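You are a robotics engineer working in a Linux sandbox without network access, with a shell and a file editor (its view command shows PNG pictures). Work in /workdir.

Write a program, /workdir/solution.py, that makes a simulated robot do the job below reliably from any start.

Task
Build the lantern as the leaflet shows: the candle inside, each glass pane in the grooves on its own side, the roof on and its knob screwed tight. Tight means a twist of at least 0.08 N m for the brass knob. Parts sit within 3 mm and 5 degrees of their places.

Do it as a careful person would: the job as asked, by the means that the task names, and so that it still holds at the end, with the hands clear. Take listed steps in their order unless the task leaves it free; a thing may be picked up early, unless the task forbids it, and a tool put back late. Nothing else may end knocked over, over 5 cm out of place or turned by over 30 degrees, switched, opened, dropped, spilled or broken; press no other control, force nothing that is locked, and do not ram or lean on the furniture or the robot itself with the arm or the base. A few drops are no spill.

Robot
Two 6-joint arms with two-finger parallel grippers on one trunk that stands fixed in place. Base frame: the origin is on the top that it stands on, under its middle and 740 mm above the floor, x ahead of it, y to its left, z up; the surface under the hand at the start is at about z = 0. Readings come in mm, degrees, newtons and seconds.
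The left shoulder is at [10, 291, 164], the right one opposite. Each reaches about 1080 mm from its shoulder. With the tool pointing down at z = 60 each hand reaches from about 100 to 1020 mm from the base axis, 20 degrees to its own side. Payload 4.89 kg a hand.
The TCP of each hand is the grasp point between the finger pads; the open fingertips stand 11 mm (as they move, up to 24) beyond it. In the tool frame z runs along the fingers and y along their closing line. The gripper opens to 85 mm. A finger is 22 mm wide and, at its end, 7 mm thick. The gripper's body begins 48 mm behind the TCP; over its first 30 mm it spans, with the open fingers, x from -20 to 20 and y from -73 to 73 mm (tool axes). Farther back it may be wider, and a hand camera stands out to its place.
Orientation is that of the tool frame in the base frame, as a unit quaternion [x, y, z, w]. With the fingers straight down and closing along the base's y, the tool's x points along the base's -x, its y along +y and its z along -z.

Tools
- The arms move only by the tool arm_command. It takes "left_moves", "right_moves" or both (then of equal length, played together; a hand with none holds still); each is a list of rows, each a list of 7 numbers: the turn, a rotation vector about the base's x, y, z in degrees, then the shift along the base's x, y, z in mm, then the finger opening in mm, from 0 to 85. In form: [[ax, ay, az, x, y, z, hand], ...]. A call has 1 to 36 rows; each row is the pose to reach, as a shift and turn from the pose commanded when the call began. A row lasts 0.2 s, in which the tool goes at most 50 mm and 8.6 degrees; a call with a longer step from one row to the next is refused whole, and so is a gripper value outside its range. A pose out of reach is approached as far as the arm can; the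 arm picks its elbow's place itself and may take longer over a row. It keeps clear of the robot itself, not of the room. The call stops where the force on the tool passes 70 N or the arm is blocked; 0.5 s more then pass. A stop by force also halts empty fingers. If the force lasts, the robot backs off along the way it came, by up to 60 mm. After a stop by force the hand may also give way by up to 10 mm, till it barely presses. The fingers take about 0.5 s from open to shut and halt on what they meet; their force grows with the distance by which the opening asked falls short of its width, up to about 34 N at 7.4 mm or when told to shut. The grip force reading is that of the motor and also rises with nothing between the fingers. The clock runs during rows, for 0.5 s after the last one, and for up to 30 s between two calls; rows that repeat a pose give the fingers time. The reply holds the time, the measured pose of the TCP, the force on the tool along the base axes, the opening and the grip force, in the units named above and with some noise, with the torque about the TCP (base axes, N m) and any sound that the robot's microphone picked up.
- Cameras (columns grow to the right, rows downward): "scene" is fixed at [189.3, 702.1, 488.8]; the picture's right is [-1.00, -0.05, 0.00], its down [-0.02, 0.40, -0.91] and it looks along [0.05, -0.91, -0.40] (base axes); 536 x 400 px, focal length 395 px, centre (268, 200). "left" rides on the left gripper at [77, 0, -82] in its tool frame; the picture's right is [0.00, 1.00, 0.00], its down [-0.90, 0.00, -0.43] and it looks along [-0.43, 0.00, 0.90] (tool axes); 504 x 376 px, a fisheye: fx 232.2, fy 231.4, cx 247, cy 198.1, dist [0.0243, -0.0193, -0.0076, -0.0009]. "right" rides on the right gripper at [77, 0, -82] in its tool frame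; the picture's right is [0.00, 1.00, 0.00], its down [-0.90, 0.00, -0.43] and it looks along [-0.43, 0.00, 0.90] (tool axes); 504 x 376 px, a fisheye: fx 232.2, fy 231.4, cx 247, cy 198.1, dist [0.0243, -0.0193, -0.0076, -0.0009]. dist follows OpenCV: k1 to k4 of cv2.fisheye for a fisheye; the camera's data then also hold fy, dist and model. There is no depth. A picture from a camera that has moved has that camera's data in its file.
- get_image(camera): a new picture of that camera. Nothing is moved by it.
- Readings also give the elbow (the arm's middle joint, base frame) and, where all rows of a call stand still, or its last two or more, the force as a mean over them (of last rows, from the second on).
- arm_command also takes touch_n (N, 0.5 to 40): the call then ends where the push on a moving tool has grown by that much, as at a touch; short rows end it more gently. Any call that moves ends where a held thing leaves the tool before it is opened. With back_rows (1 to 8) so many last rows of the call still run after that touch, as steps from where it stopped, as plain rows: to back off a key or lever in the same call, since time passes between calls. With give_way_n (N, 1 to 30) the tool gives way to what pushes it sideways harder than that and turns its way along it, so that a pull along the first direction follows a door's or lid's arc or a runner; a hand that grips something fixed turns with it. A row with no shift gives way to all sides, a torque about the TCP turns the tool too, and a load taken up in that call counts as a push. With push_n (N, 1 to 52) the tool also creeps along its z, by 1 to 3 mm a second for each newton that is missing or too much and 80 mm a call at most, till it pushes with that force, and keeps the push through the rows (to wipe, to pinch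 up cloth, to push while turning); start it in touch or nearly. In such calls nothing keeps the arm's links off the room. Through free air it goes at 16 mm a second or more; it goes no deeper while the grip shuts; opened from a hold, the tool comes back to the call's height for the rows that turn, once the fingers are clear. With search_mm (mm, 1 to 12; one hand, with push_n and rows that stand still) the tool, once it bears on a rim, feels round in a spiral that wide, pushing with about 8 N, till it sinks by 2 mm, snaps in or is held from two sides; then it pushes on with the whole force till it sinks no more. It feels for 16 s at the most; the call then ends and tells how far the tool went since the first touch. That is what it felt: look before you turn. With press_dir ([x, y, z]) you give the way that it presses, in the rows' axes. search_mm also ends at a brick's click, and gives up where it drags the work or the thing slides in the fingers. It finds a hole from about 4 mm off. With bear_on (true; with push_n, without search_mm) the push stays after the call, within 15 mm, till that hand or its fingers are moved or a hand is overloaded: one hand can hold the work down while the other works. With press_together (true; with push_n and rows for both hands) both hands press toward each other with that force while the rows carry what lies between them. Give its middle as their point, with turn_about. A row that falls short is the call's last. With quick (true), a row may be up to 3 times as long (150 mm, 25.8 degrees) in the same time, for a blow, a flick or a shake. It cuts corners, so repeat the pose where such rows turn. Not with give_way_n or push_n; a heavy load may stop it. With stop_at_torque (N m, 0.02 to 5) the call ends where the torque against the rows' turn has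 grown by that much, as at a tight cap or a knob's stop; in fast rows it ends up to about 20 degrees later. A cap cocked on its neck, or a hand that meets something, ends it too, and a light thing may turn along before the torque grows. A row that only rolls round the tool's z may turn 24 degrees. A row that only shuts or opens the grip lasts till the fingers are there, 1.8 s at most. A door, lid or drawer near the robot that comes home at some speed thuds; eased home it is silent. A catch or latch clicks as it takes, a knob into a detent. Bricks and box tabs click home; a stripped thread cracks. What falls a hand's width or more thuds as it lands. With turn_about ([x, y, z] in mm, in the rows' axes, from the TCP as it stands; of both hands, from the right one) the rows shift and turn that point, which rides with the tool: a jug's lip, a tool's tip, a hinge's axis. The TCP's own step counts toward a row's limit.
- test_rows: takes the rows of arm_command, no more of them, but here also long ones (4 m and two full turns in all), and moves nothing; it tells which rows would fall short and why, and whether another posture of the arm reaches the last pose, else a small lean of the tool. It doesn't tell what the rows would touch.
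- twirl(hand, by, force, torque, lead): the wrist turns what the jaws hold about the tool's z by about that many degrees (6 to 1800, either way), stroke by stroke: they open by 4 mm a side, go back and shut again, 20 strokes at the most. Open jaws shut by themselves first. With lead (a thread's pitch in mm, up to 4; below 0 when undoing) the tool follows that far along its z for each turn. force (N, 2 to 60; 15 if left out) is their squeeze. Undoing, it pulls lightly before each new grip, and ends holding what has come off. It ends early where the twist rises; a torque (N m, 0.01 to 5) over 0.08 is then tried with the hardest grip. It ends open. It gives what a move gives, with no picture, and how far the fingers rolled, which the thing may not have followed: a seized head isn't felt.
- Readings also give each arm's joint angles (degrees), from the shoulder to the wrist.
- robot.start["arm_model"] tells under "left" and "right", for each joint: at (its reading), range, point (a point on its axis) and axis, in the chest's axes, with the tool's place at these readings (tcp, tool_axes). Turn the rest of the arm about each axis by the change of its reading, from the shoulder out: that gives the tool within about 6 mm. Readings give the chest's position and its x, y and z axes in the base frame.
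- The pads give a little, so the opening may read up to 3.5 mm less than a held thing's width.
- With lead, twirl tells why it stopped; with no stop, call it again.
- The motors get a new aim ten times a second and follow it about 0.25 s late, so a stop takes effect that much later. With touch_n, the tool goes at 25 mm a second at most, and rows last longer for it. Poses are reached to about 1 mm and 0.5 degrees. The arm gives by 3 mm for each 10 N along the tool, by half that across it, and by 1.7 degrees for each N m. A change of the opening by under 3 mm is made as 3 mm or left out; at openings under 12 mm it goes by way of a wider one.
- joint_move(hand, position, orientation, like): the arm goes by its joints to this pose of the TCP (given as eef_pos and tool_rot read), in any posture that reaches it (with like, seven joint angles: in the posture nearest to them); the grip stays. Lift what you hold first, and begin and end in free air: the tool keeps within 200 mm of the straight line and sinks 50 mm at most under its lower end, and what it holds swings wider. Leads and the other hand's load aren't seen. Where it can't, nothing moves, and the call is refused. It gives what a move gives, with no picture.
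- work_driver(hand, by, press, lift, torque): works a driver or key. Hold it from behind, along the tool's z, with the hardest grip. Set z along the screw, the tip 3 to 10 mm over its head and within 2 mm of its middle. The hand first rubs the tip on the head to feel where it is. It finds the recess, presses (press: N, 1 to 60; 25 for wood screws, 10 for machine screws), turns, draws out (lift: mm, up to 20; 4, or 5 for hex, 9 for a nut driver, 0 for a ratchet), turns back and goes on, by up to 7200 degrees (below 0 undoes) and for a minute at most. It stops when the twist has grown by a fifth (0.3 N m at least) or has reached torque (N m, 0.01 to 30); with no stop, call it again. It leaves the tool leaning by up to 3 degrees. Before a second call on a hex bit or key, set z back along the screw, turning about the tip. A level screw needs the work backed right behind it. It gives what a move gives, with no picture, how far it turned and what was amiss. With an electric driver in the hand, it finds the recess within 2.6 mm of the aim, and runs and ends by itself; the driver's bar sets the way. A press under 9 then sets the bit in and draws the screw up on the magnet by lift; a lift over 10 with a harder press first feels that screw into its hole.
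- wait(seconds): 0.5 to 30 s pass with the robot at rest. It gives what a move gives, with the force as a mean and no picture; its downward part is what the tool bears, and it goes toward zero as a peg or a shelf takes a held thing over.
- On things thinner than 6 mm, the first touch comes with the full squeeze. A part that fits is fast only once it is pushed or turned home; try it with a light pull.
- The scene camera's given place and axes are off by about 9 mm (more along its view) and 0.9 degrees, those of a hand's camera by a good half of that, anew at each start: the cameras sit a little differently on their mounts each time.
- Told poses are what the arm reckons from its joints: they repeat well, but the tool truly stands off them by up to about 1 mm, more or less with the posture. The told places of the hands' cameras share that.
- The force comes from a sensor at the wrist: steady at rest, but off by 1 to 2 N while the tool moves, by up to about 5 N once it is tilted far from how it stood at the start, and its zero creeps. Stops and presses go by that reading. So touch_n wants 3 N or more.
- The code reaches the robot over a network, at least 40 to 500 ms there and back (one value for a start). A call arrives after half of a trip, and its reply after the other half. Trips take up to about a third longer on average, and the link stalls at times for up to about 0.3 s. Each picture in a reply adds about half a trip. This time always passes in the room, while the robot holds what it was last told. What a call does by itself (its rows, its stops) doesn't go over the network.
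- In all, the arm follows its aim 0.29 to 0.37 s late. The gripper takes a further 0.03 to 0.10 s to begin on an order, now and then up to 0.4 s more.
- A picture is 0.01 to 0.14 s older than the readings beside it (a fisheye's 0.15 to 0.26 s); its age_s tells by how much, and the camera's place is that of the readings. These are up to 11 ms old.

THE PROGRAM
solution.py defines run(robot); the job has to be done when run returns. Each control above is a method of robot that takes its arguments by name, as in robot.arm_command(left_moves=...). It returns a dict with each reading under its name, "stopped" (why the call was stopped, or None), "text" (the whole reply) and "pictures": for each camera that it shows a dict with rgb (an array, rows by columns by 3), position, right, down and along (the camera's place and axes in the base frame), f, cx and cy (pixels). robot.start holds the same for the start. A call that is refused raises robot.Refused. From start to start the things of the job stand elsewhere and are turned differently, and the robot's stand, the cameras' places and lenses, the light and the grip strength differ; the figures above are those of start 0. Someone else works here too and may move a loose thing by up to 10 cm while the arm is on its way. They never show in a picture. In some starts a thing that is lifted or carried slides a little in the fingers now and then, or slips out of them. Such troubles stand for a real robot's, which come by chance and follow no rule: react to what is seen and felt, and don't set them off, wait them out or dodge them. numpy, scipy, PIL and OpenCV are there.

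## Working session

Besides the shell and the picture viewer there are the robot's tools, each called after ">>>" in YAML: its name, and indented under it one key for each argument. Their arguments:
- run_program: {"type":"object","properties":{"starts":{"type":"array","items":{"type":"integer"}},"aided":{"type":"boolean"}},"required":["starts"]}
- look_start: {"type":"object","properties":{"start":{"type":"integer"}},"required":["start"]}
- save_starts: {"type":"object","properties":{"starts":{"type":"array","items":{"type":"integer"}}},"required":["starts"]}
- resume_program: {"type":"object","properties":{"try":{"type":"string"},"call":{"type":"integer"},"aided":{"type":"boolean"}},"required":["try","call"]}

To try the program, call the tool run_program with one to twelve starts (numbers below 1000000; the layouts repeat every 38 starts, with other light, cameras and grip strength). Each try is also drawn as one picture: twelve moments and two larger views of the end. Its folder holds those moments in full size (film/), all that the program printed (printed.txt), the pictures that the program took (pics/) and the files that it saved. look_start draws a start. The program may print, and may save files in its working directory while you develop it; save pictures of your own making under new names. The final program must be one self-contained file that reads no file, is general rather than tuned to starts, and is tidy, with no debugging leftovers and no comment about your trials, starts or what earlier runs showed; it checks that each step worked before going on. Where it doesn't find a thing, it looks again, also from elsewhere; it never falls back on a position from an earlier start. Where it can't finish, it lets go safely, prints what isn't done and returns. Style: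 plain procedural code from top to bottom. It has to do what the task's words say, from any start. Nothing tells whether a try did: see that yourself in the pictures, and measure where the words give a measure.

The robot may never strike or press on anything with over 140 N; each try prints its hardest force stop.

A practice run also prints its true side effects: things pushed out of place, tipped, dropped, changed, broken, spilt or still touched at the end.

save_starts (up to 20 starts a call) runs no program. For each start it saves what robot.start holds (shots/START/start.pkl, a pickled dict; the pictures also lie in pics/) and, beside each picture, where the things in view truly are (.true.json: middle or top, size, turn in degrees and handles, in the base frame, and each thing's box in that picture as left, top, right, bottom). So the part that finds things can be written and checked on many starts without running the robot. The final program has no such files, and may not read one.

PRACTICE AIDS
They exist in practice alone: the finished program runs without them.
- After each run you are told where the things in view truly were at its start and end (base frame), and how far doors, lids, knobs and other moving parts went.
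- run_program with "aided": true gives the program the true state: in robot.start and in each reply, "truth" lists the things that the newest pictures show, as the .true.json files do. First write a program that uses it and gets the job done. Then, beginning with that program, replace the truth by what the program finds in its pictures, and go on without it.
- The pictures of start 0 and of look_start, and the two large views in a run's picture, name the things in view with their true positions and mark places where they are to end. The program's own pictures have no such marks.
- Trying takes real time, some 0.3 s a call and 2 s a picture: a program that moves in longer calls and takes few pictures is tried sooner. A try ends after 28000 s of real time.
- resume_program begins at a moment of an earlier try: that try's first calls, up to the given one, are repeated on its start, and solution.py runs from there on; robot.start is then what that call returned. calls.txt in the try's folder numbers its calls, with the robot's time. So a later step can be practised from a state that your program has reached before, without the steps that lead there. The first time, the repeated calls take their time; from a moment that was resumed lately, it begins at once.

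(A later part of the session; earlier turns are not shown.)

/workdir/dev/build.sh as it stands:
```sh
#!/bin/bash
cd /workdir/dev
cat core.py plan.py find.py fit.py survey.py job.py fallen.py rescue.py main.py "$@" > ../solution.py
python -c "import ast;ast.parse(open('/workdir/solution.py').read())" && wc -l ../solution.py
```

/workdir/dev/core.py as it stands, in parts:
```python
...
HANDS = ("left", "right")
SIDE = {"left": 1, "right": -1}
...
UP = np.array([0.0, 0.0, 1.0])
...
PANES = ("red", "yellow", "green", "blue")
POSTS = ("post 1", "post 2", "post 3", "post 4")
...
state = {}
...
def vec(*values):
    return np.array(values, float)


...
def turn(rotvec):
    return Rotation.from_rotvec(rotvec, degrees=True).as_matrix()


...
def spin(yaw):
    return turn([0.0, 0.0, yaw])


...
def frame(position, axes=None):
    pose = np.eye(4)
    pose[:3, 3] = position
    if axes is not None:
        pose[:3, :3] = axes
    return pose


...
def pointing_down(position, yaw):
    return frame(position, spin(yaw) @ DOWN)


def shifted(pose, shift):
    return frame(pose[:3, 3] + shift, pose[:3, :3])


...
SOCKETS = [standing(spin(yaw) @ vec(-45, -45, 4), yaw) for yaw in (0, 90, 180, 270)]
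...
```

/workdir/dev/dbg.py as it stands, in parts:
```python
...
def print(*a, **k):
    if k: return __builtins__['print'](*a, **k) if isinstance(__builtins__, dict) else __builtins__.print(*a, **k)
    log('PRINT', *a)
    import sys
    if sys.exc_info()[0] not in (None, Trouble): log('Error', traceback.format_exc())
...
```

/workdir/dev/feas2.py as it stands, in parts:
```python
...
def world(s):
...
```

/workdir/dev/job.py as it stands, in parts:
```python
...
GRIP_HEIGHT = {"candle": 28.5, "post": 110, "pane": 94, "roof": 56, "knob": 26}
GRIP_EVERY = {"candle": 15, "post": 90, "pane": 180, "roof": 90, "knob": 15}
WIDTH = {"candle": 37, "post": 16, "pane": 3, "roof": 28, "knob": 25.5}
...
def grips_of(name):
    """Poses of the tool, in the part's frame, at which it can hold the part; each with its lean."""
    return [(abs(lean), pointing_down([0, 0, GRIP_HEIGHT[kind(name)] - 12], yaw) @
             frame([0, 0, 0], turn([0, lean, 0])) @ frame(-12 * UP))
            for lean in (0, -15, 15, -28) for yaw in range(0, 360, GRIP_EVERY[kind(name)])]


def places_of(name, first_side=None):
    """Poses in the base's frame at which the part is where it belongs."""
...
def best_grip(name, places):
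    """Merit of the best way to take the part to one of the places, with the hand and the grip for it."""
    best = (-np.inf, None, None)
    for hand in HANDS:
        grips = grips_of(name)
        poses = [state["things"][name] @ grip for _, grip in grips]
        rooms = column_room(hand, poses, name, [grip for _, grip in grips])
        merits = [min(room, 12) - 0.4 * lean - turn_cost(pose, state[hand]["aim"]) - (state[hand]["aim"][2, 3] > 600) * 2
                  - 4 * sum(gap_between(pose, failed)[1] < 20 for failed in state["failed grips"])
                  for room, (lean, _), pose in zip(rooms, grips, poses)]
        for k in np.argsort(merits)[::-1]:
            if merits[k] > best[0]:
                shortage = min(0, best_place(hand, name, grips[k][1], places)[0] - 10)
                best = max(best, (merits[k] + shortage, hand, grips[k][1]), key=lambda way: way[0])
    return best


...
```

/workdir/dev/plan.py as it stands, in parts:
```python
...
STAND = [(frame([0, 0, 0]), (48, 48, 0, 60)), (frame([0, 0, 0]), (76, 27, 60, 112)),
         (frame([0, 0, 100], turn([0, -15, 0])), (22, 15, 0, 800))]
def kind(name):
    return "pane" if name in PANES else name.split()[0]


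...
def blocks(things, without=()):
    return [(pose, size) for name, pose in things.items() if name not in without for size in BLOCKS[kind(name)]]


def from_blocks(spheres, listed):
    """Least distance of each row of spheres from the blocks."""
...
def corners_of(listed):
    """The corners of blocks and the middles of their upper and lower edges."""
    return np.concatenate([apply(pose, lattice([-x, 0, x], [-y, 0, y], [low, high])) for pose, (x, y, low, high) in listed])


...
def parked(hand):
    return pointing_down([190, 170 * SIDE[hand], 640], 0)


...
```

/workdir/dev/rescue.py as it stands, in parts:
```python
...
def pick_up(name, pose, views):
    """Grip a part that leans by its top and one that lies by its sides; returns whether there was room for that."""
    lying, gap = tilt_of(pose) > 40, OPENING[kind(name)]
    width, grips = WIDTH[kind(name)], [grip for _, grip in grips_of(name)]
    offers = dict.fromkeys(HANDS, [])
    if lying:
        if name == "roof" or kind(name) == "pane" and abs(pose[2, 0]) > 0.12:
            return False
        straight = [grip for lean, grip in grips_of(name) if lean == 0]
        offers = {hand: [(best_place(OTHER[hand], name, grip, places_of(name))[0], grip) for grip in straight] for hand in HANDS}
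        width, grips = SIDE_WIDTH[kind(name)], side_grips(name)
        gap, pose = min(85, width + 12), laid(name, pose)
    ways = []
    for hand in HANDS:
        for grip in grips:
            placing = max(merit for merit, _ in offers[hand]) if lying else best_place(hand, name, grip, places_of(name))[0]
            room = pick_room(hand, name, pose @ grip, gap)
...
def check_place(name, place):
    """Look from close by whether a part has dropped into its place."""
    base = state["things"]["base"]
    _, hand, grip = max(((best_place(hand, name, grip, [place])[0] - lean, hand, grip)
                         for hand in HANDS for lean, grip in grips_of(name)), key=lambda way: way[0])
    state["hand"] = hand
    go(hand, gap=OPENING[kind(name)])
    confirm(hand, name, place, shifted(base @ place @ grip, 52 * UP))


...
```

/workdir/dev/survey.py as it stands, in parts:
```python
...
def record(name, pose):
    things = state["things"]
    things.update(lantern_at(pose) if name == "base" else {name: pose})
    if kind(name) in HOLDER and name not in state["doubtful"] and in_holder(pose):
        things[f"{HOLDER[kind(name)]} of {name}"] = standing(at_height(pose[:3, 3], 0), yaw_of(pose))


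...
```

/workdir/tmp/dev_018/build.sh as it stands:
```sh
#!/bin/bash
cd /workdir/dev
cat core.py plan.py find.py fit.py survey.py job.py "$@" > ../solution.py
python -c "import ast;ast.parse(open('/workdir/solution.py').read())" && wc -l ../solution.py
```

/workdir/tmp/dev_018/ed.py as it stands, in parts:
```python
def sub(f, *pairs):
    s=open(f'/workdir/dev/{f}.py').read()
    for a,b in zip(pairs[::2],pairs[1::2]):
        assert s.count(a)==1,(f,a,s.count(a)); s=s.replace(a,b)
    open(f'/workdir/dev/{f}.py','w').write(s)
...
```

```bash
cd /workdir; cat dev/find.py dev/fit.py
```

```text
# ---------------------------------------------------------------- finding things by their colours

def ramp(values, low, high):
    return np.clip((values - low) / (high - low), 0, 1)


def colour_maps(view):
    """How much each pixel looks like each of COLOURS, judged against the table's wood."""
    if "colours" not in view:
        rgb = cv2.GaussianBlur(view["rgb"].astype(np.float32), (0, 0), 0.7) + 6
        tones = np.log(np.dstack([rgb.mean(2), rgb[..., 0] / rgb[..., 1], rgb[..., 2] / rgb[..., 1]]))
        woody = (tones[..., 0] > 4.2) & (np.abs(tones[..., 1] - 0.25) < 0.2) & (np.abs(tones[..., 2] + 0.5) < 0.3)
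        light, red, blue = np.moveaxis(tones - np.median(tones[woody], 0), 2, 0)
        tint = red + 0.17 * light
        neutral = ramp(np.abs(tint), 0.2, 0.12)
        crimson = ramp(red + blue, 0.36, 0.48) * ramp(red, 0.25, 0.35)
        view["colours"] = np.dstack([
            crimson,
            neutral * ramp(blue, -0.17, -0.32) * ramp(light, -0.9, -0.6),
            ramp(tint, -0.16, -0.28) * ramp(blue, 0.1, 0.0),
            ramp(blue, 0.5, 0.62),
            ramp(blue, 0.18, 0.28) * ramp(blue, 0.6, 0.5) * ramp(light, -0.1, 0.15),
            ramp(light, -0.45, -0.7) * ramp(tint, 0.25, 0.15) * ramp(red, -0.1, 0.0),
            ramp(red + blue, 0.16, 0.3) * ramp(light, -0.2, -0.45) * ramp(tint, 0.2, 0.1) * ramp(red, -0.08, 0.0),
            ramp(tint, 0.12, 0.2) * (1 - crimson),
            ramp(blue - red / 2, -0.2, -0.5),
            neutral * ramp(np.abs(blue), 0.22, 0.12) * ramp(light, -0.7, -0.45)])
    return view["colours"]


def marks_of(name):
    """Groups of points of a thing that show a colour (weight above zero) or must not show it."""
    sloping = np.tan(np.radians(36))
    return {
        "base": [("dark", 0.7, ring(63.6, 22, 4, 45)), ("dark", -0.7, ring(45, 22, 4)), ("yellow", 0.3, ring(21.5, 27))],
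        "candle": [("white", 1, ring(13, 16)), ("white", -2, ring(31, 10))],
        "knob": [("yellow", 1, np.r_[ring(7, 16), [16 * UP]]), ("yellow", -1, ring(20, 16)), ("yellow", -1, [55 * UP])],
        "roof": [("copper", 1, np.r_[ring(74, 10, 4, 45), ring(52, 10, 4), ring(30, 22)]),
                 ("copper", -1, np.r_[ring(74, 10, 4, 17), ring(74, 10, 4, -17)])],
        "post": [("dark", 1, lattice([0], [0], [40, 70, 100, 125])), ("dark", -0.5, ring(18, 125))],
        "pane": [(name, 1, lattice([-35, 35], [0], [40, 70, 100])), (name, -0.5, lattice([-50, 50], [0], [70, 100])),
                 (name, -0.5, lattice([-35, 35], [-14, 14], [100]))],
        "leaflet": [("white", 1, [(x, (z - 133) * sloping, z) for x in (-195, -70, 70, 195) for z in (16, 70, 125)]),
                    ("wood", 1, np.r_[lattice([-180, -60, 60, 180], [-112], [0]), lattice([-228, 228], [-85], [0])]),
                    ("white", -1, [(x, (z - 133) * sloping, z) for x in (-228, 228) for z in (16, 70)])],
    }[kind(name)]


def votes(views, points, screens):
    """Share of the views that show each colour at the points."""
    total, count = 0, 0.3
    for view in views:
        nearness = 400 / np.maximum(np.linalg.norm(points - view["pose"][:3, 3], axis=-1), 300)
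        weight = (unhidden(view, points, screens + blocks(view["load"])) * nearness ** 2)[..., None]
        total, count = total + weight * sample(colour_maps(view), project(view, points)), count + weight
    return total / count


def mark_score(name, pose, views):
    """How well the thing's marks match the pictures at this pose."""
    screens = blocks(state["things"], [name])
    return sum(weight * votes(views, apply(pose, points)[None], screens)[..., COLOURS.index(colour)].mean()
               for colour, weight, points in marks_of(name))


def survey_grid(views, centre, half, pitch, screens):
    return {"views": views, "centre": centre, "half": half, "pitch": pitch, "screens": screens, "levels": {}}


def score_map(grid, marks, yaw):
    """How well the marks, turned by yaw, match the pictures with their origin at each grid point."""
    score = 0
    for colour, weight, points in marks:
        for x, y, z in np.asarray(points) @ spin(yaw).T:
            if z not in grid["levels"]:
                level = votes(grid["views"], level_grid(grid["centre"], grid["half"], grid["pitch"], z), grid["screens"])
                grid["levels"][z] = dict(zip(COLOURS, cv2.split(level.astype(np.float32))))
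            level = grid["levels"][z][colour]
            shift = np.array([[1, 0, -x / grid["pitch"]], [0, 1, -y / grid["pitch"]]])
            score = score + cv2.warpAffine(level, shift, level.shape[::-1]) * (weight / len(points))
    return score


def best_match(grid, marks, yaws, taken=()):
    """Pose and score of the marks' best match, away from the places that are taken."""
    scores = np.array([score_map(grid, marks, yaw) for yaw in yaws])
    places = level_grid(grid["centre"], grid["half"], grid["pitch"], 0)
    for place, radius in taken:
        scores[:, np.linalg.norm(places - at_height(place, 0), axis=-1) < radius] = -1
    k, row, column = np.unravel_index(np.argmax(scores), scores.shape)
    return standing(places[row, column], yaws[k]), float(scores[k, row, column])

# ---------------------------------------------------------------- fitting a thing's edges to pictures

def box(x, y, low, high):
    return lattice([-x, x], [-y, y], [low, high])


def turned_body(*profile):
    return np.concatenate([ring(radius, z, 36) for radius, z in profile])


BODIES = {"post": np.r_[box(8, 8, 2.5, 130), box(5.5, 5.5, 0, 1)], "pane": box(41, 1.5, 0, 108), "roof": box(60, 60, 0, 13),
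          "candle": turned_body((19, 0), (19, 16)),
          "knob": turned_body((7.5, 0), (11, 9.5), (12.8, 13), (12.8, 18), (11.8, 22), (9.5, 25), (6, 26))}
HOLDER_TOP = {"post": 22, "pane": 20}
ENDS = {"post": (8, 2.5, 130, (-6, -4.5, 4.5, 6)), "pane": (41, 0, 108, (-0.6, 0, 0.6))}


def edge_points(corners, centre, pitch=0.75):
    """Points along a closed polygon; each row is the point, the edge's direction and its outer side."""
    rows = []
    for a, b in zip(corners, np.roll(corners, -1, 0)):
        count = max(1, int(np.linalg.norm(b - a) / pitch))
        points = a + (b - a) * ((np.arange(count) + 0.5) / count)[:, None]
        rows.append(np.stack(np.broadcast_arrays(points, (b - a) / np.linalg.norm(b - a), points - centre), 1))
    return np.concatenate(rows)


def outline(body, eye):
    """Silhouette of a convex body as seen from the eye."""
    centre = body.mean(0)
    axes = np.linalg.svd((centre - eye)[None])[2]
    local = (body - eye) @ axes.T
    hull = cv2.convexHull((local[:, 1:] / local[:, :1]).astype(np.float32), returnPoints=False)[:, 0]
    return edge_points(body[hull], centre)


def free_sockets():
    return [socket for socket in SOCKETS if not any(np.allclose(socket, place) for place in state["built"].values())]


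def in_holder(pose):
    return 3 < pose[2, 3] < 9 and lean_of(pose) < 10


def body_of(name, pose):
    """The points that span a thing, less the foot that a holder hides; of a lying post, those of its lit upper face."""
    body = BODIES[kind(name)].copy()
    if kind(name) == "post" and lean_of(pose) > 40:
        return body[body[:, 1] > 0]
    if kind(name) in ("post", "pane") and in_holder(pose):
        body[:, 2] = np.maximum(body[:, 2], HOLDER_TOP[kind(name)] - pose[2, 3])
    return body


def edges_of(name, pose, eye):
    """Edges of a thing that show from the eye, in its own frame; the lantern's are those of its upper parts."""
    eye = apply(np.linalg.inv(pose), eye)
    if name != "base":
        return outline(body_of(name, pose), eye)
    tops = ["roof"] if "roof" in state["built"] else [post for post in POSTS if post in state["built"]]
    return np.concatenate([outline(apply(state["built"][top], body_of(top, state["built"][top])), eye) for top in tops] +
                          [edge_points(apply(socket, ring(11.67, 18, 4, 45)), apply(socket, 18 * UP))
                           for socket in free_sockets()])


def lantern_at(pose):
    return {"base": pose, **{name: pose @ place for name, place in state["built"].items()}}


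def screens_for(name, pose, view):
    """Blocks that may hide a thing which stands at the pose."""
    if name == "base":
        return blocks({**state["things"], **view["load"], **lantern_at(pose)})
    return blocks({**state["things"], **view["load"]}, [name]) + blocks({name: pose})[1:]


def shade_of(name, pose, view):
    """A picture in which the thing is darker than what lies around it."""
    rgb = view["rgb"].astype(np.float32)
    if kind(name) == "post" and lean_of(pose) > 40:
        return np.log(rgb + 6) @ np.float32([-1, 2, -1])
    if name == "roof" or name == "base" and "roof" in state["built"]:
        return -np.log((rgb[..., 0] + 6) / (rgb[..., 1] + 6)) - 0.2 * np.log(rgb.mean(2) + 6)
    if kind(name) in ("base", "post"):
        return rgb.max(2) / np.percentile(rgb.max(2), 75)
    if name == "candle":
        return -0.5 * rgb[..., 2] / np.percentile(rgb[..., 2], 75)
    channel, sign = {"red": (0, -1), "green": (0, 1), "blue": (2, -1), "yellow": (2, 1), "knob": (2, 1)}[name]
    return sign * np.log((rgb[..., channel] + 20) / (rgb[..., 1] + 20))


def find_edges(view, shade, edges, reach):
    """For each model point, the nearby pixel at which the shade rises most toward the outer side."""
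    pixels = project(view, edges[:, 0])
    along = project(view, edges[:, 0] + 0.1 * edges[:, 1]) - pixels
    along /= np.linalg.norm(along, axis=1)[:, None] + 1e-9
    normal = along[:, ::-1] * [1, -1]
    normal *= np.sign(((project(view, edges[:, 0] + 0.01 * edges[:, 2]) - pixels) * normal).sum(1))[:, None]
    offsets = np.arange(-reach - 1, reach + 1.01, 0.25)
    spots = pixels[:, None] + offsets[None, :, None] * normal[:, None]
    profile = sum(sample(shade, spots + k * along[:, None], cv2.INTER_CUBIC) for k in (-0.8, 0, 0.8)) / 3
    rise = cv2.GaussianBlur(profile[:, 4:] - profile[:, :-4], (9, 1), 1.5)
    offsets = offsets[2:-2]
    best = np.argmax((rise * (1 - 0.4 * (offsets / (reach + 1)) ** 2))[:, 1:-1], 1) + 1
    before, peak, after = (rise[np.arange(len(best)), best + k] for k in (-1, 0, 1))
    bend = np.minimum(before - 2 * peak + after, -1e-9)
    found = offsets[best] + 0.25 * np.clip((before - after) / (2 * bend), -2, 2)
    return pixels + normal * found[:, None], normal, (peak > 0.03) & (np.abs(found) < reach)


def fit_edges(views, name, pose, spread, reaches=(5, 2.5, 1.5), about=None):
    """Pose at which a thing's edges lie on the pictured ones, and for each view the share of its edges that do.

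    spread tells how far it may be off along and about its own axes, or those of the frame about.
    """
    spread, about = vec(*spread), pose if about is None else about
    free = np.flatnonzero(spread)
    shades = [shade_of(name, pose, view) for view in views]

    def posed(values):
        full = np.zeros(6)
        full[free] = values[:-1]
        return moved(pose, about, full[:3], full[3:])

    def distances(values):
        return [((project(view, apply(posed(values), points)) - pixels) * normal).sum(1) + values[-1]
                for view, points, pixels, normal in seen]

    def misfit(values):
        apart = np.concatenate(distances(values)) / scatter
        return np.r_[np.sign(apart) * np.sqrt(np.log1p(apart ** 2) * 20 / len(apart)), values / np.r_[spread[free], 0.3]]

    values = np.zeros(len(free) + 1)
    for reach in reaches:
        seen, totals, now, scatter = [], [], posed(values), reach / 4
        for view, shade in zip(views, shades):
            edges = edges_of(name, now, view["pose"][:3, 3])
            points = apply(now, edges[:, 0])
            chosen = np.unique(np.round(project(view, points)), axis=0, return_index=True)[1]
            edges = edges[chosen[unhidden(view, points[chosen], screens_for(name, now, view))]]
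            if len(edges):
                placed = edges @ now[:3, :3].T + [now[:3, 3], np.zeros(3), np.zeros(3)]
                pixels, normal, good = find_edges(view, shade, placed, reach)
                seen.append((view, edges[good, 0], pixels[good], normal[good]))
                totals.append(len(edges))
        if sum(len(entry[1]) for entry in seen) < 15:
            return pose, np.zeros(1)
        values = least_squares(misfit, values, max_nfev=15).x
    return posed(values), np.array([(np.abs(apart) < 0.8).sum() for apart in distances(values)]) / np.maximum(totals, 15)


def colour_steps(view, points, offsets):
    """How sharply the colour changes down the picture through the points, where it does not do so beside them."""
    light, pixels = np.log(view["rgb"].astype(np.float32) + 20), project(view, points)
    beside = np.array([pixels[np.argmin(pixels[:, 0])] - [5, 0], pixels[np.argmax(pixels[:, 0])] + [5, 0]])
    profiles = [sample(light, line[:, None] + offsets[:, None] * [0, 1], cv2.INTER_CUBIC).mean(0) for line in (pixels, beside)]
    inner, outer = (cv2.GaussianBlur(np.gradient(profile, offsets, axis=0), (1, 21), 3) for profile in profiles)
    steps = np.minimum(np.linalg.norm(inner, axis=1), np.linalg.norm(inner - outer, axis=1))
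    return np.sqrt(steps / (steps.max() + 0.02))


def fit_ends(view, name, pose, about, spread):
    """Pose of a long part that the hand's camera sees end-on, from the three corners that show.

    spread tells how far it may be off along x and z and about y of the frame about.
    """
    half, foot, top, across = ENDS[kind(name)]
    foot = max(foot, body_of(name, pose)[:, 2].min())
    facing = pose @ standing([0, 0, 0], 90 * round(heading(apply(np.linalg.inv(pose), view["pose"][:3, 3])) / 90))
    trials = lattice(np.linspace(-2.5, 2.5, 15), np.linspace(-4.8, 0.2, 76), np.linspace(-2.5, 2.5, 61)) * spread
    sine, cosine = np.sin(np.radians(trials[:, 2])), np.cos(np.radians(trials[:, 2]))
    score = np.exp(-(trials[:, 1:] / [1.5, 0.7]) ** 2) @ [0.05, 0.4] - np.abs(trials / spread) ** [2, 1, 2] @ [0.08, 0.1, 0.08]
    offsets = np.arange(-70, 70, 0.25)
    for x, z, weight, blur in ((half, foot, 1.7, 0.1), (half, top, 1, 7), (-half, top, 1, 7)):
        a, b, c = apply(np.linalg.inv(about) @ facing, [x, 0, z])
        corners = np.stack([trials[:, 0] + a * cosine + c * sine, b + 0 * sine, trials[:, 1] + c * cosine - a * sine], 1)
        rows = (project(view, apply(about, corners)) - project(view, apply(about, [a, b, c])))[:, 1]
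        steps = gaussian_filter1d(colour_steps(view, apply(facing, lattice([x], across, [z])), offsets), blur)
        score += weight * np.interp(rows, offsets, steps, 0, 0)
    x, z, pitch = trials[np.argmax(score)]
    return moved(pose, about, [x, 0, z], [0, pitch, 0])


def groove_evidence(views, pose):
    """For each side of a post, how strongly the pictures show a groove in its top and one along its face."""
    evidence = np.zeros((2, 4))
    for view in views:
        light = np.log(view["rgb"].astype(np.float32).mean(2) + 6)
        for side in range(4):
            face = pose @ standing([0, 0, 0], 90 * side)
            eye = apply(np.linalg.inv(face), view["pose"][:3, 3])
            lines = [lattice([5, 6, 7], [0], [130])]
            if eye[0] > 40:
                lines.append(lattice([8], [0], np.arange(80, 128, 4)))
            for where, line in enumerate(lines):
                points = apply(face, line + lattice([0], [0, -5, 5], [0])[:, None])
                seen = unhidden(view, points[0], blocks(state["things"]))
                middle, left, right = sample(light, project(view, points))
                if seen.any():
                    evidence[where, side] += np.minimum(np.abs(middle - left), np.abs(middle - right))[seen].mean()
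    return evidence


def turn_to_grooves(views, pose):
    """A post's pose, turned so that its two grooves face along its own x and y."""
    notches, furrows = groove_evidence(views, pose)
    if not in_holder(pose) and np.sort(notches)[2:].sum() < 0.55:
        raise Trouble("a post has no grooves at its upper end")
    lead = notches + furrows - np.roll(notches + furrows, 2)
    sureness = np.minimum(lead, np.roll(lead, -1))
    if sureness.max() < 0.05:
        raise Trouble("cannot tell where a post's grooves are")
    return pose @ standing([0, 0, 0], 90 * np.argmax(sureness))
```

```bash
cd /workdir; cat dev/feas2.py; cat dev/lib.py; cat dev/dbg.py | head -110
```

```text
from lib import *
load_all(globals())
def world(s):
    T = things(s); W = state['things']={}
    for t in T:
        c, y = vec(*t['centre']), t['yaw']; n = t['name']
        if n == 'lantern base': W['base'] = standing(at_height(c, 0), y)
        if n == 'battery candle': W['candle'] = standing(at_height(c, 0), y)
        if n == 'brass knob': W['knob'] = standing(at_height(c, 0), y)
        if n == 'copper roof': W['roof'] = standing(at_height(c, 0), y)
        if n == 'post holder':
            R = standing(at_height(c, 0), y)
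            for i in range(4): record(f'post {i+1}', standing(apply(R, vec(-72 + 48 * i, 0, 6)), y + 180 + 90 * (i % 2)))
        if n == 'lantern leaflet': W['leaflet'] = standing(c, y) @ frame([0, 0, 0], turn([54, 0, 0]))
    H = sorted([t for t in T if t['name'] == 'pane holder'], key=lambda t: t['centre'][0])
    for i, (t, names) in enumerate(zip(H, (('green', 'red'), ('yellow', 'blue')))):
        R = standing(at_height(t['centre'], 0), t['yaw'])
        for n, x in zip(names, (-57, 57)): record(n, standing(apply(R, vec(x, 0, 6)), t['yaw']))
    return W
if __name__=='__main__':
  for s in range(38):
    state.update({'built':{},'failed grips':[]})
    for h in HANDS: state[h] = {'shoulder': vec(60, 420 * SIDE[h], 164),'aim':parked(h),'held':None}
    W=world(s); out=[]
    for name in PARTS:
        if name not in W: out.append(name+'?'); continue
        if name==PANES[0] or 'first side' not in state and name in PANES:
            state["first side"] = max(range(4), key=lambda side: min(best_grip(p, places_of(p, side))[0] for p in PANES if p in W))
        m,h,g=best_grip(name,places_of(name)); pl=best_place(h,name,g,places_of(name))[1]
        if m<3: out.append(f'{name}:{m:.0f}{h[0]}{lean_of(g):.0f}')
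        state['built'][name]=pl; record('base',W['base'])
    print(s,out)
import sys, pickle, json, glob
sys.path.insert(0, '/workdir/dev')
from core import *
from PIL import Image
np.set_printoptions(suppress=True, linewidth=200, precision=2)
def ld(f): return pickle.load(open(f, 'rb'))
def save(im, name='a'): Image.fromarray(np.clip(im, 0, 255).astype(np.uint8)).save(f'/workdir/tmp/{name}.png')
def tile(ims, cols):
    ims = [i if i.ndim == 3 else np.dstack([i] * 3) for i in ims]
    h = max(i.shape[0] for i in ims); w = max(i.shape[1] for i in ims)
    W = np.zeros((h * ((len(ims) + cols - 1) // cols), w * cols, 3), np.uint8)
    for k, i in enumerate(ims): W[k // cols * h:k // cols * h + i.shape[0], k % cols * w:k % cols * w + i.shape[1]] = np.clip(i, 0, 255)
    return W
def zoom(view, centre, half, s=6, pts=(), colour=(0, 255, 0)):
    c = np.round(project(view, centre)).astype(int)
    M = np.array([[s, 0, (half - c[0]) * s], [0, s, (half - c[1]) * s]], float)
    im = cv2.warpAffine(view['rgb'], M, (2 * half * s, 2 * half * s), flags=cv2.INTER_CUBIC)
    for p in (project(view, pts) if len(pts) else []):
        q = M @ np.r_[p, 1]
        if abs(q).max() < 1e4: cv2.circle(im, tuple(np.round(q * 16).astype(int)), 16, colour, -1, cv2.LINE_AA, 4)
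    return im
def things(s):
    seen = {}
    for f in glob.glob(f'/workdir/shots/{s}/pics/*.true.json'):
        d = json.load(open(f))
        for t in (d if isinstance(d, list) else d.get('things', d)):
            seen[(t['name'], tuple(t['centre']))] = t
    return [t for k, t in sorted(seen.items())]
def load_modules(g, *names):
    for f in names: exec(open(f'/workdir/dev/{f}.py').read(), g)
def fitpic(k=0, half=None, s=None, size=400):
    views, seen, pose, values = state['last_fit']
    view, pts, pix, nrm = seen[k]
    m = project(view, apply(pose, pts)); c = (m.min(0) + m.max(0)) / 2
    half = half or np.ptp(m, axis=0).max() / 2 + 8; s = size / 2 / half
    M = np.array([[s, 0, (half - c[0]) * s], [0, s, (half - c[1]) * s]], float)
    im = cv2.warpAffine(view['rgb'], M, (size, size), flags=cv2.INTER_CUBIC)
    for P, col in ((pix, (255, 0, 255)), (m, (0, 255, 0))):
        for p in P: cv2.circle(im, tuple(np.round(M @ np.r_[p, 1] * 16).astype(int)), 10, col, -1, cv2.LINE_AA, 4)
    return im
def load_all(g): load_modules(g, 'plan', 'find', 'fit', 'survey', 'job', 'fallen', 'rescue', 'main')
def lv(run, n):
    v = ld(f'/workdir/runs/{run}/v{n:03d}.pkl'); state.update(v.pop('state')); return v
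def ps(p): return f"{np.round(p[:3,3],2)} y{yaw_of(p):.2f} l{np.round(np.degrees(p[:2,2]),2)}"
def gam(im, g=0.65): return 255 * (np.clip(im, 0, 255) / 255.) ** g

# ---- dev instrumentation (not part of the final program)
import pickle, time, traceback, copy
np.set_printoptions(suppress=True, linewidth=250, precision=2)
LOG = open('log.txt', 'a'); DBG = {'n': 0, 'calls': 0, 'truth': {}, 'quiet': 0}
def log(*a):
    print(f"[{DBG['calls']}]", *a, file=LOG); LOG.flush()
def ps(p):
    return f"{np.round(p[:3,3],2)} y{yaw_of(p):.2f} l{np.round(np.degrees(p[:2,2]),2)}"
def brief(h):
    r = state['reply']
    return f"{h[0]} t{r['time_s']} p{r[h+'_eef_pos']} F{r[h+'_wrist_force']} T{r[h+'_ft_torque']} gap {r[h+'_finger_gap']}"
def snapshot():
    return copy.deepcopy({k: v for k, v in state.items() if k not in ('robot', 'reply', 'last_fit', 'views')})
def hook(name, before=None, after=None):
    inner = globals()[name]
    def outer(*a, **k):
        if before: before(*a, **k)
        r = inner(*a, **k)
        if after: after(r, *a, **k)
        return r
    globals()[name] = outer
class Counted:
    def __init__(self, robot): self.robot = robot; self.Refused = robot.Refused; self.start = robot.start
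    def __getattr__(self, k):
        def call(**a):
            DBG['calls'] += 1
            r = getattr(self.robot, k)(**a)
            if k == 'get_image': DBG['truth'] = r.get('truth')
            if r.get('stopped') and 'touch_n' not in a or r.get('stopped') and 'as was asked' not in r['stopped']: log('STOP', k, r['stopped'][:110])
            extra = {x: y for x, y in r.items() if not x.startswith(('left', 'right', 'chest', 'time', 'truth', 'pictures', 'text', 'stopped', 'taken'))}
            if extra: log('EXTRA', k, extra)
            return r
        return call
def after_look(v, hand):
    DBG['n'] += 1; v['id'] = DBG['n']; v['hand'] = hand; v['truth'] = DBG['truth']
    pickle.dump({**v, 'state': snapshot()}, open(f"v{DBG['n']:03d}.pkl", 'wb'))
hook('look', after=after_look)
TN = {'base': 'lantern base', 'candle': 'battery candle', 'knob': 'brass knob', 'roof': 'copper roof', 'post': 'grooved post', 'pane': 'glass pane'}
def versus(name, pose, views):
    T = [t for v in views for t in (v.get('truth') or []) if t['name'] == TN.get(kind(name))]
    if not T: return ''
    c = apply(pose, UP * {'base': 15, 'candle': 17, 'knob': 13, 'roof': 32, 'post': 65, 'pane': 54}[kind(name)])
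    t = min(T[::-1], key=lambda t: np.linalg.norm(c - t['centre']))
    return f"| err {np.round(c - t['centre'], 1)} yaw {wrap(yaw_of(pose) - t['yaw'], 90) if name not in ('candle', 'knob') else 0:.1f} tilt {t['tilt']}"
def after_fit(r, views, name, pose, spread, *a, **k):
    if not DBG['quiet']:
        d = np.linalg.inv(pose) @ r[0]
        log(f"  fit {name} v{[v.get('id') for v in views]} s{spread[0]} q{r[1]} d{np.round(d[:3,3],2)} r{np.round(turn_of(d[:3,:3]),2)} {ps(r[0])}", versus(name, r[0], views))
hook('fit_edges', after=after_fit)
def quiet(*a, **k): DBG['quiet'] += 1
def after_refine(r, name, pose, views):
    DBG['quiet'] -= 1; log(f"  found {name} score {DBG['score']:.2f} moved {gap_between(pose, r[0])[0]:.1f} q{r[1].mean():.2f} {ps(r[0])}", versus(name, r[0], views))
hook('refine', quiet, after_refine)
hook('best_match', after=lambda r, *a, **k: DBG.update(score=r[1]))
hook('calibrate', after=lambda r, v: log('cal', *r))
hook('find_all', before=lambda views: log('FIND', [v.get('id') for v in views]), after=lambda r, v: log('missing', [n for n in (*PARTS, 'leaflet') if n not in state['things']]))
def before_take(name):
    log('TAKE', name, f"cpu {time.process_time():.0f}"); pickle.dump(snapshot(), open(f"state{DBG['calls']}.pkl", 'wb'))
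hook('take', before_take)
hook('put', lambda h: log('PUT', h, 'grip', ps(state[h]['held']['grip'])))
hook('weight_on', after=lambda r, h: log('  weight', round(r, 2)))
hook('shows', after=lambda r, name, pose, view: log('  shows', name, r, kind(name) == 'pane' and votes([view], apply(pose, lattice([-28, -14, 0, 14, 28], [0], [40, 70, 98]))[None], blocks(state['things'], [name]))[..., COLOURS.index(name)].mean()))
hook('best_grip', after=lambda r, name, places: name != 'red' and log('  plan', name, round(r[0], 1), r[1], f'lean {lean_of(r[2]):.0f}'))
hook('groove_evidence', after=lambda r, *a: log('  grooves', r.ravel()))
def after_sink(r, h, name, seat, poses):
    part = tool_pose(h) @ np.linalg.inv(state[h]['held']['grip']); d = (part - seat)[:3, 3] @ tool_pose(h)[:3, :3]
    log(f"  peck {name} off {np.round(d[:2],1)} -> above {r:.1f}", brief(h))
hook('sink', after=after_sink)
def after_ends(r, view, name, pose, about, spread):
    d = np.linalg.inv(about) @ r @ np.linalg.inv(pose) @ about
    log(f"  ends {name} v{view['id']} d{np.round(d[[0,2],3],1)} pitch {turn_of(d[:3,:3])[1]:.1f}", versus(name, r, [view]))
hook('fit_ends', after=after_ends)
hook('spot_fallen', after=lambda r, name, views: log('SPOT', name, np.round(r[0][:3, 3]), f'yaw {yaw_of(r[0]):.0f} score {r[1]:.2f}'))
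hook('search_pose', after=lambda r, name, views, spot: log('  search', name, [v['id'] for v in views], np.round(waist_of(name, r)[:3, 3], 1), f'tilt {tilt_of(r):.1f}', versus(name, r, views)))
hook('right_way_up', before=lambda name, pose, views: name not in ('roof', 'knob') and log('  top', np.round(ends_evidence(name, pose, views) if kind(name) == 'post' else [top_evidence(name, pose, v) for v in views], 2)))
hook('pick_up', before=lambda name, pose, views: log('PICK', name, f'tilt {tilt_of(pose):.1f}'), after=lambda r, *a: log('  picked', r, brief(state['hand'])))
hook('push_free', before=lambda name, pose: log('DRAG', name), after=lambda r, *a: log('  dragged', brief(state['hand'])))
hook('turn_over', before=lambda pose: log('TURN', f'tilt {tilt_of(pose):.1f}'), after=lambda r, *a: log('  turned', r, brief(state['hand'])))
hook('set_down', before=lambda h: log('  set down', brief(h), f"lean {lean_of(state[h]['aim']):.0f} to", ps(state[h]['held']['from'])))
def before_over(h):
    log('HAND OVER', brief(h), ps(state[h]['held']['grip'])); pickle.dump(snapshot(), open(f"state{DBG['calls']}.pkl", 'wb'))
hook('hand_over', before_over, lambda r, h: log('  handed', brief(OTHER[h])))
hook('recover', lambda name: pickle.dump({**snapshot(), 'views': state['views']}, open(f"state{DBG['calls']}.pkl", 'wb')))
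def print(*a, **k):
    if k: return __builtins__['print'](*a, **k) if isinstance(__builtins__, dict) else __builtins__.print(*a, **k)
    log('PRINT', *a)
    import sys
    if sys.exc_info()[0] not in (None, Trouble): log('Error', traceback.format_exc())
def before_stock(*a):
    h = state['hand']; held = state[h]['held']
    log('STOCK', brief(h), held and held['name'])
hook('take_stock', before_stock)
def after_overview(views, hand, *a):
    if DBG['n'] > 16:
        T = {(t['name'], tuple(t['centre'])): t for v in views for t in v['truth'] or []}
        for t in T.values():
            if 'holder' not in t['name'] and 'leaf' not in t['name'] and (t['tilt'] > 4 or t['foot_top_z'][0] < 2 and t['name'] in ('grooved post', 'glass pane')): log('  ODD', t)
hook('overview', after=after_overview)
_run = run
def run(robot):
    try: _run(Counted(robot)); log('END ok', state['reply']['time_s'], f"cpu {time.process_time():.0f}")
    except Exception: log('END crash', traceback.format_exc())
```

```bash
cd /workdir; ls runs | tail -30; ls runs/051_start139 | grep -v "^v" | head -30; nproc
```

```text
047_start130
047_start131
047_start132
047_start133
048_start123
049_start123
050_start134
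050_start135
050_start136
050_start137
050_start138
050_start139
050_start140
050_start141
050_start142
050_start143
050_start147
050_start151
051_start139
051_start144
051_start145
051_start146
051_start148
051_start149
051_start150
051_start152
051_start153
051_start154
051_start155
051_start156
calls.txt
film
film.png
log.txt
pics
printed.txt
solution.py
state105.pkl
state138.pkl
state176.pkl
state210.pkl
state272.pkl
state303.pkl
state348.pkl
state390.pkl
state425.pkl
state461.pkl
state496.pkl
state535.pkl
state572.pkl
state609.pkl
state646.pkl
state68.pkl
state683.pkl
state720.pkl
state757.pkl
state794.pkl
state831.pkl
state868.pkl
state905.pkl
2
```

```bash
cd /workdir; grep -h "PRINT At" runs/0{22,23,27,28,40,47,50,51}_*/log.txt | sed -E 's/^\[[0-9]+\] //' | sort | uniq -c | sort -rn | head -40
```

```text
     11 PRINT At the roof: no arm can get at the roof.
      7 PRINT At the green: the green does not go in.
      5 PRINT At the knob: the knob had to be pushed into the open.
      5 PRINT At the candle: the candle is not where it was.
      4 PRINT At the red: the red is not to be seen.
      3 PRINT At the roof: the left arm stopped: stopped in row 4 (left hand): the held thing left the tool; the commanded pose is now the measured one.
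      3 PRINT At the roof: the base is not where it was.
      3 PRINT At the red: something came up with the red.
      2 PRINT At the roof: the roof is not where it was.
      2 PRINT At the roof: the roof is not between the fingers.
      2 PRINT At the post 4: the post 4 had to be pushed into the open.
      2 PRINT At the post 4: the left arm stopped: stopped in row 15 (left hand): the held thing left the tool; the commanded pose is now the measured one.
      2 PRINT At the knob: the knob is not where it was.
      2 PRINT At the blue: the blue is not where it was.
      1 PRINT At the yellow: the yellow is not where it was.
      1 PRINT At the roof: the left arm stopped: stopped in row 6 (left hand): the held thing left the tool; the commanded pose is now the measured one.
      1 PRINT At the roof: no free way for the left arm.
      1 PRINT At the red: the right arm stopped: stopped in row 10 (right hand): the held thing left the tool; the commanded pose is now the measured one.
      1 PRINT At the red: the red is not to be seen in its place.
      1 PRINT At the red: the red does not go in.
      1 PRINT At the red: the left arm stopped: it fell short.
      1 PRINT At the post 4: the left arm stopped: stopped in row 18 (left hand): the held thing left the tool; the commanded pose is now the measured one.
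      1 PRINT At the post 4: something came up with the post 4.
      1 PRINT At the post 3: something came up with the post 3.
      1 PRINT At the knob: the right arm stopped: stopped in row 6 (right hand): the force on the tool changed by as much as was asked; the commanded pose now lies on the row's line, as far along as the tool got.
      1 PRINT At the knob: the right arm stopped: stopped in row 5 (right hand): the held thing left the tool; the commanded pose is now the measured one.
      1 PRINT At the knob: the left arm stopped: stopped in row 6 (left hand): the held thing left the tool; the commanded pose is now the measured one.
      1 PRINT At the knob: the left arm stopped: stopped in row 6 (left hand): the force on the tool changed by as much as was asked; the commanded pose now lies on the row's line, as far along as the tool got.
      1 PRINT At the knob: the left arm stopped: stopped in row 3 (left hand): the held thing left the tool; the commanded pose is now the measured one.
      1 PRINT At the knob: the knob is not between the fingers.
      1 PRINT At the green: the green is not to be seen.
      1 PRINT At the green: no free way for the left arm.
      1 PRINT At the candle: something came up with the candle.
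```

```bash
cd /workdir; cat > dev/mc.py <<'EOF'
from lib import *
import feas2
from feas2 import *
import sys
g=feas2.__dict__
def prep(s):
    state.update({'built':{},'failed grips':[],'doubtful':set()})
    for h in HANDS: state[h] = {'shoulder': vec(60, 420 * SIDE[h], 164),'aim':parked(h),'held':None}
    return world(s)
rng=np.random.default_rng(0)
bad=[];n=0
for s in range(38):
    W=prep(s); state['first side']=0
    orig=dict(W)
    for name in ('candle','roof','knob'):
        if name not in W or 'base' not in W: continue
        if name=='roof':
            for k,p in enumerate(POSTS): state['built'][p]=SOCKETS[k]
            for p in PANES: state['built'][p]=places_of(p)[0]
            state['built']['candle']=places_of('candle')[0]; record('base',W['base'])
        if name=='knob':
            state['built']['roof']=places_of('roof')[0]; record('base',W['base'])
        p0=W[name]; r={'candle':19,'roof':62,'knob':13}[name]
        for k in range(12):
            p=shifted(p0,spin(30*k)@vec(rng.uniform(55,100),0,0))
            pts=corners_of(blocks({name:p})); pts=pts[pts[:,2]<1]
            if from_blocks(np.c_[pts,0*pts[:,0]][:,None],blocks(W,[name])+STAND).min()<5: continue
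            if min(np.linalg.norm(pts[:,:2]-[60,y],axis=1).min() for y in (420,-420))<80: continue
            W[name]=p; m=best_grip(name,places_of(name))[0]; n+=1
            if m<-8: bad.append((s,name,np.round(p[:2,3]),round(m,1))); print(bad[-1],flush=True)
        W[name]=p0
print(n,len(bad))
EOF
cd dev; sed -i 's/"roof": 90, "knob": 15}/"roof": 15, "knob": 15}/' job.py; time PYTHONPATH=.:$PYTHONPATH timeout 550 python mc.py
```

```text
(2, 'roof', array([  99., -276.]), np.float64(-25.5))
(2, 'roof', array([ 156., -275.]), np.float64(-9.2))
(5, 'knob', array([325., 152.]), np.float64(-14.4))
(7, 'roof', array([  36., -259.]), np.float64(-24.2))
(7, 'knob', array([70., 37.]), np.float64(-13.8))
(12, 'roof', array([ 185., -325.]), np.float64(-12.8))
(12, 'roof', array([ 191., -371.]), np.float64(-14.0))
(12, 'knob', array([ 85., -33.]), np.float64(-20.3))
(13, 'knob', array([ 78., -24.]), np.float64(-12.4))
(15, 'roof', array([ 227., -440.]), np.float64(-9.7))
(23, 'knob', array([107.,  41.]), np.float64(-13.3))
(25, 'candle', array([104., -33.]), np.float64(-8.1))
(25, 'roof', array([  66., -259.]), np.float64(-10.5))
(25, 'roof', array([ 104., -270.]), np.float64(-24.2))
(27, 'roof', array([ 170., -292.]), np.float64(-11.0))
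(27, 'knob', array([ 66., -30.]), np.float64(-16.4))
(28, 'roof', array([ 129., -277.]), np.float64(-14.3))
(28, 'knob', array([ 74., -49.]), np.float64(-9.9))
(31, 'roof', array([ 106., -254.]), np.float64(-15.9))
(31, 'roof', array([ 169., -306.]), np.float64(-9.4))
(34, 'roof', array([ 190., -317.]), np.float64(-13.5))
(36, 'roof', array([ 154., -281.]), np.float64(-16.1))
(37, 'roof', array([  25., -248.]), np.float64(-8.1))
959 23
real	4m2.636s
user	3m43.885s
sys	0m17.930s
```

```bash
cd /workdir; grep -B3 "PRINT At the roof: the base is not" runs/0{22,23,27,28,40,47,50,51}_*/log.txt | cut -c1-230; echo; grep -h -A3 "^\[[0-9]*\] PUT" runs/0{47,50,51}_*/log.txt | grep -A2 "fit roof" | grep "fit base" | sed -E 's/.* q\[([0-9. ]+)\].*/\1/' | sort -n | tr '\n' ' '; for d in runs/0{47,50,51}_*; do awk '/TAKE roof/{f=1} /TAKE knob/{f=0} f&&/fit base/' $d/log.txt | sed -E 's/.* q\[([0-9. ]+)\].*/\1/'; done | sort -n | tr '\n' ' '
```

```text
runs/027_start63/log.txt-[513]   fit roof v[84] s0.4 q[1.] d[8.1  1.07 1.04] r[ 1.44 -9.77 -0.03] [290.83  89.51 161.43] y-176.56 l[-0.08  0.42] | err [ 0.8 -0.3 -1.6] yaw -0.6 tilt 1
runs/027_start63/log.txt-[513]   fit roof v[84] s0.4 q[1.] d[-0.14 -0.25  0.13] r[-0.07 -0.01 -0.06] [290.89  89.52 161.23] y-176.58 l[0.04 0.48] | err [ 0.9 -0.2 -1.8] yaw -0.6 tilt 1
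runs/027_start63/log.txt-[513]   fit base v[84] s4 q[0.3] d[-3.85  1.96  0.  ] r[ 0.    0.   -1.48] [135.96  59.8    0.  ] y1.76 l[0. 0.] | err [10.  -0.2  0. ] yaw -7.2 tilt 0
runs/027_start63/log.txt:[513] PRINT At the roof: the base is not where it was.
--
runs/040_start116/log.txt-[435]   fit roof v[76] s0.4 q[0.91] d[ 0.17  7.56 -0.7 ] r[ 9.23 -0.04 -0.24] [514.    47.58 160.5 ] y93.83 l[-0.79 -0.39] | err [ 0.6  0.4 -2.5] yaw -0.2 tilt 0
runs/040_start116/log.txt-[435]   fit roof v[76] s0.4 q[0.82] d[-0.39 -0.25 -0.09] r[-0.01  0.08 -0.12] [513.62  47.   161.7 ] y93.92 l[-0.05 -0.21] | err [ 0.6 -0.1 -1.3] yaw -0.1 tilt 0
runs/040_start116/log.txt-[435]   fit base v[76] s4 q[0.27] d[0.69 1.1  0.  ] r[ 0.    0.   -0.39] [367.76 -22.46   0.  ] y3.54 l[0. 0.] | err [-0.2  0.5 -0. ] yaw -0.5 tilt 0
runs/040_start116/log.txt:[435] PRINT At the roof: the base is not where it was.
--
runs/051_start154/log.txt-[437]   fit roof v[76] s0.4 q[0.91] d[ 7.91  0.13 -0.31] r[ 0.08 -9.69  0.04] [513.96  51.57 160.75] y-174.88 l[-0.38 -0.09] | err [ 0.8  0.5 -1.3] yaw 0.1 tilt 0
runs/051_start154/log.txt-[437]   fit roof v[76] s0.4 q[0.88] d[ 0.07  0.25 -0.27] r[0.04 0.   0.13] [513.65  51.4  161.46] y-174.81 l[-0.07 -0.08] | err [ 0.6  0.4 -0.5] yaw 0.2 tilt 0
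runs/051_start154/log.txt-[437]   fit base v[76] s4 q[0.29] d[0.19 0.95 0.  ] r[ 0.    0.   -0.33] [369.86 -20.56   0.  ] y4.53 l[0. 0.] | err [-0.1  1.4 -0. ] yaw -0.5 tilt 0
runs/051_start154/log.txt:[437] PRINT At the roof: the base is not where it was.

0.29 0.41 0.47 0.48 0.48 0.49 0.53 0.53 0.53 0.54 0.55 0.56 0.56 0.57 0.57 0.57 0.58 0.58 0.59 0.59 0.61 0.62 0.62 0.62 0.62 0.64 0.65 0.65 0.65 0.66 0.69 0.69 0.69 0.84 1. 
```

```bash
cd /workdir/dev; cat ed.py; python - <<'EOF'
from ed import *
sub('job.py','''    """Poses of the tool, in the part's frame, at which it can hold the part; each with its lean."""
    return [(abs(lean), pointing_down([0, 0, GRIP_HEIGHT[kind(name)] - 12], yaw) @
             frame([0, 0, 0], turn([0, lean, 0])) @ frame(-12 * UP))
''','''    """Poses of the tool, in the part's frame, at which it can hold the part; each with how awkward that is."""
    return [(abs(lean) + 10 * (name == "roof" and yaw % 90 > 0),
             pointing_down([0, 0, GRIP_HEIGHT[kind(name)] - 12], yaw) @ frame([0, 0, 0], turn([0, lean, 0])) @ frame(-12 * UP))
''','''0.4 * lean - turn_cost''','''0.4 * cost - turn_cost''','''for room, (lean, _), pose in zip(rooms, grips, poses)]''','''for room, (cost, _), pose in zip(rooms, grips, poses)]''')
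sub('rescue.py','''[grip for lean, grip in grips_of(name) if lean == 0]''','''[grip for cost, grip in grips_of(name) if cost == 0]''',
'''[place])[0] - lean, hand, grip)
                         for hand in HANDS for lean, grip in''','''[place])[0] - cost, hand, grip)
                         for hand in HANDS for cost, grip in''')
EOF
./build.sh dbg.py
```

```text
def sub(f, *pairs):
    s=open(f'/workdir/dev/{f}.py').read()
    for a,b in zip(pairs[::2],pairs[1::2]):
        assert s.count(a)==1,(f,a,s.count(a)); s=s.replace(a,b)
    open(f'/workdir/dev/{f}.py','w').write(s)
def func(f, name, new):
    import re
    s=open(f'/workdir/dev/{f}.py').read()
    a=s.index(f'def {name}(')
    m=re.search(r'\n\n\n(?=\S)', s[a:])
    b=a+m.start()+1 if m else len(s)
    open(f'/workdir/dev/{f}.py','w').write(s[:a]+new.strip('\n')+'\n'+s[b:] if new.strip() else s[:a]+s[b+2:])
1925 ../solution.pyTraceback (most recent call last):
  File "<stdin>", line 2, in <module>
  File "/workdir/dev/ed.py", line 2, in sub
    s=open(f'/workdir/dev/{f}.py').read()
      ~~~~^^^^^^^^^^^^^^^^^^^^^^^^
FileNotFoundError: [Errno 2] No such file or directory: '/workdir/dev/job.py.py'
```

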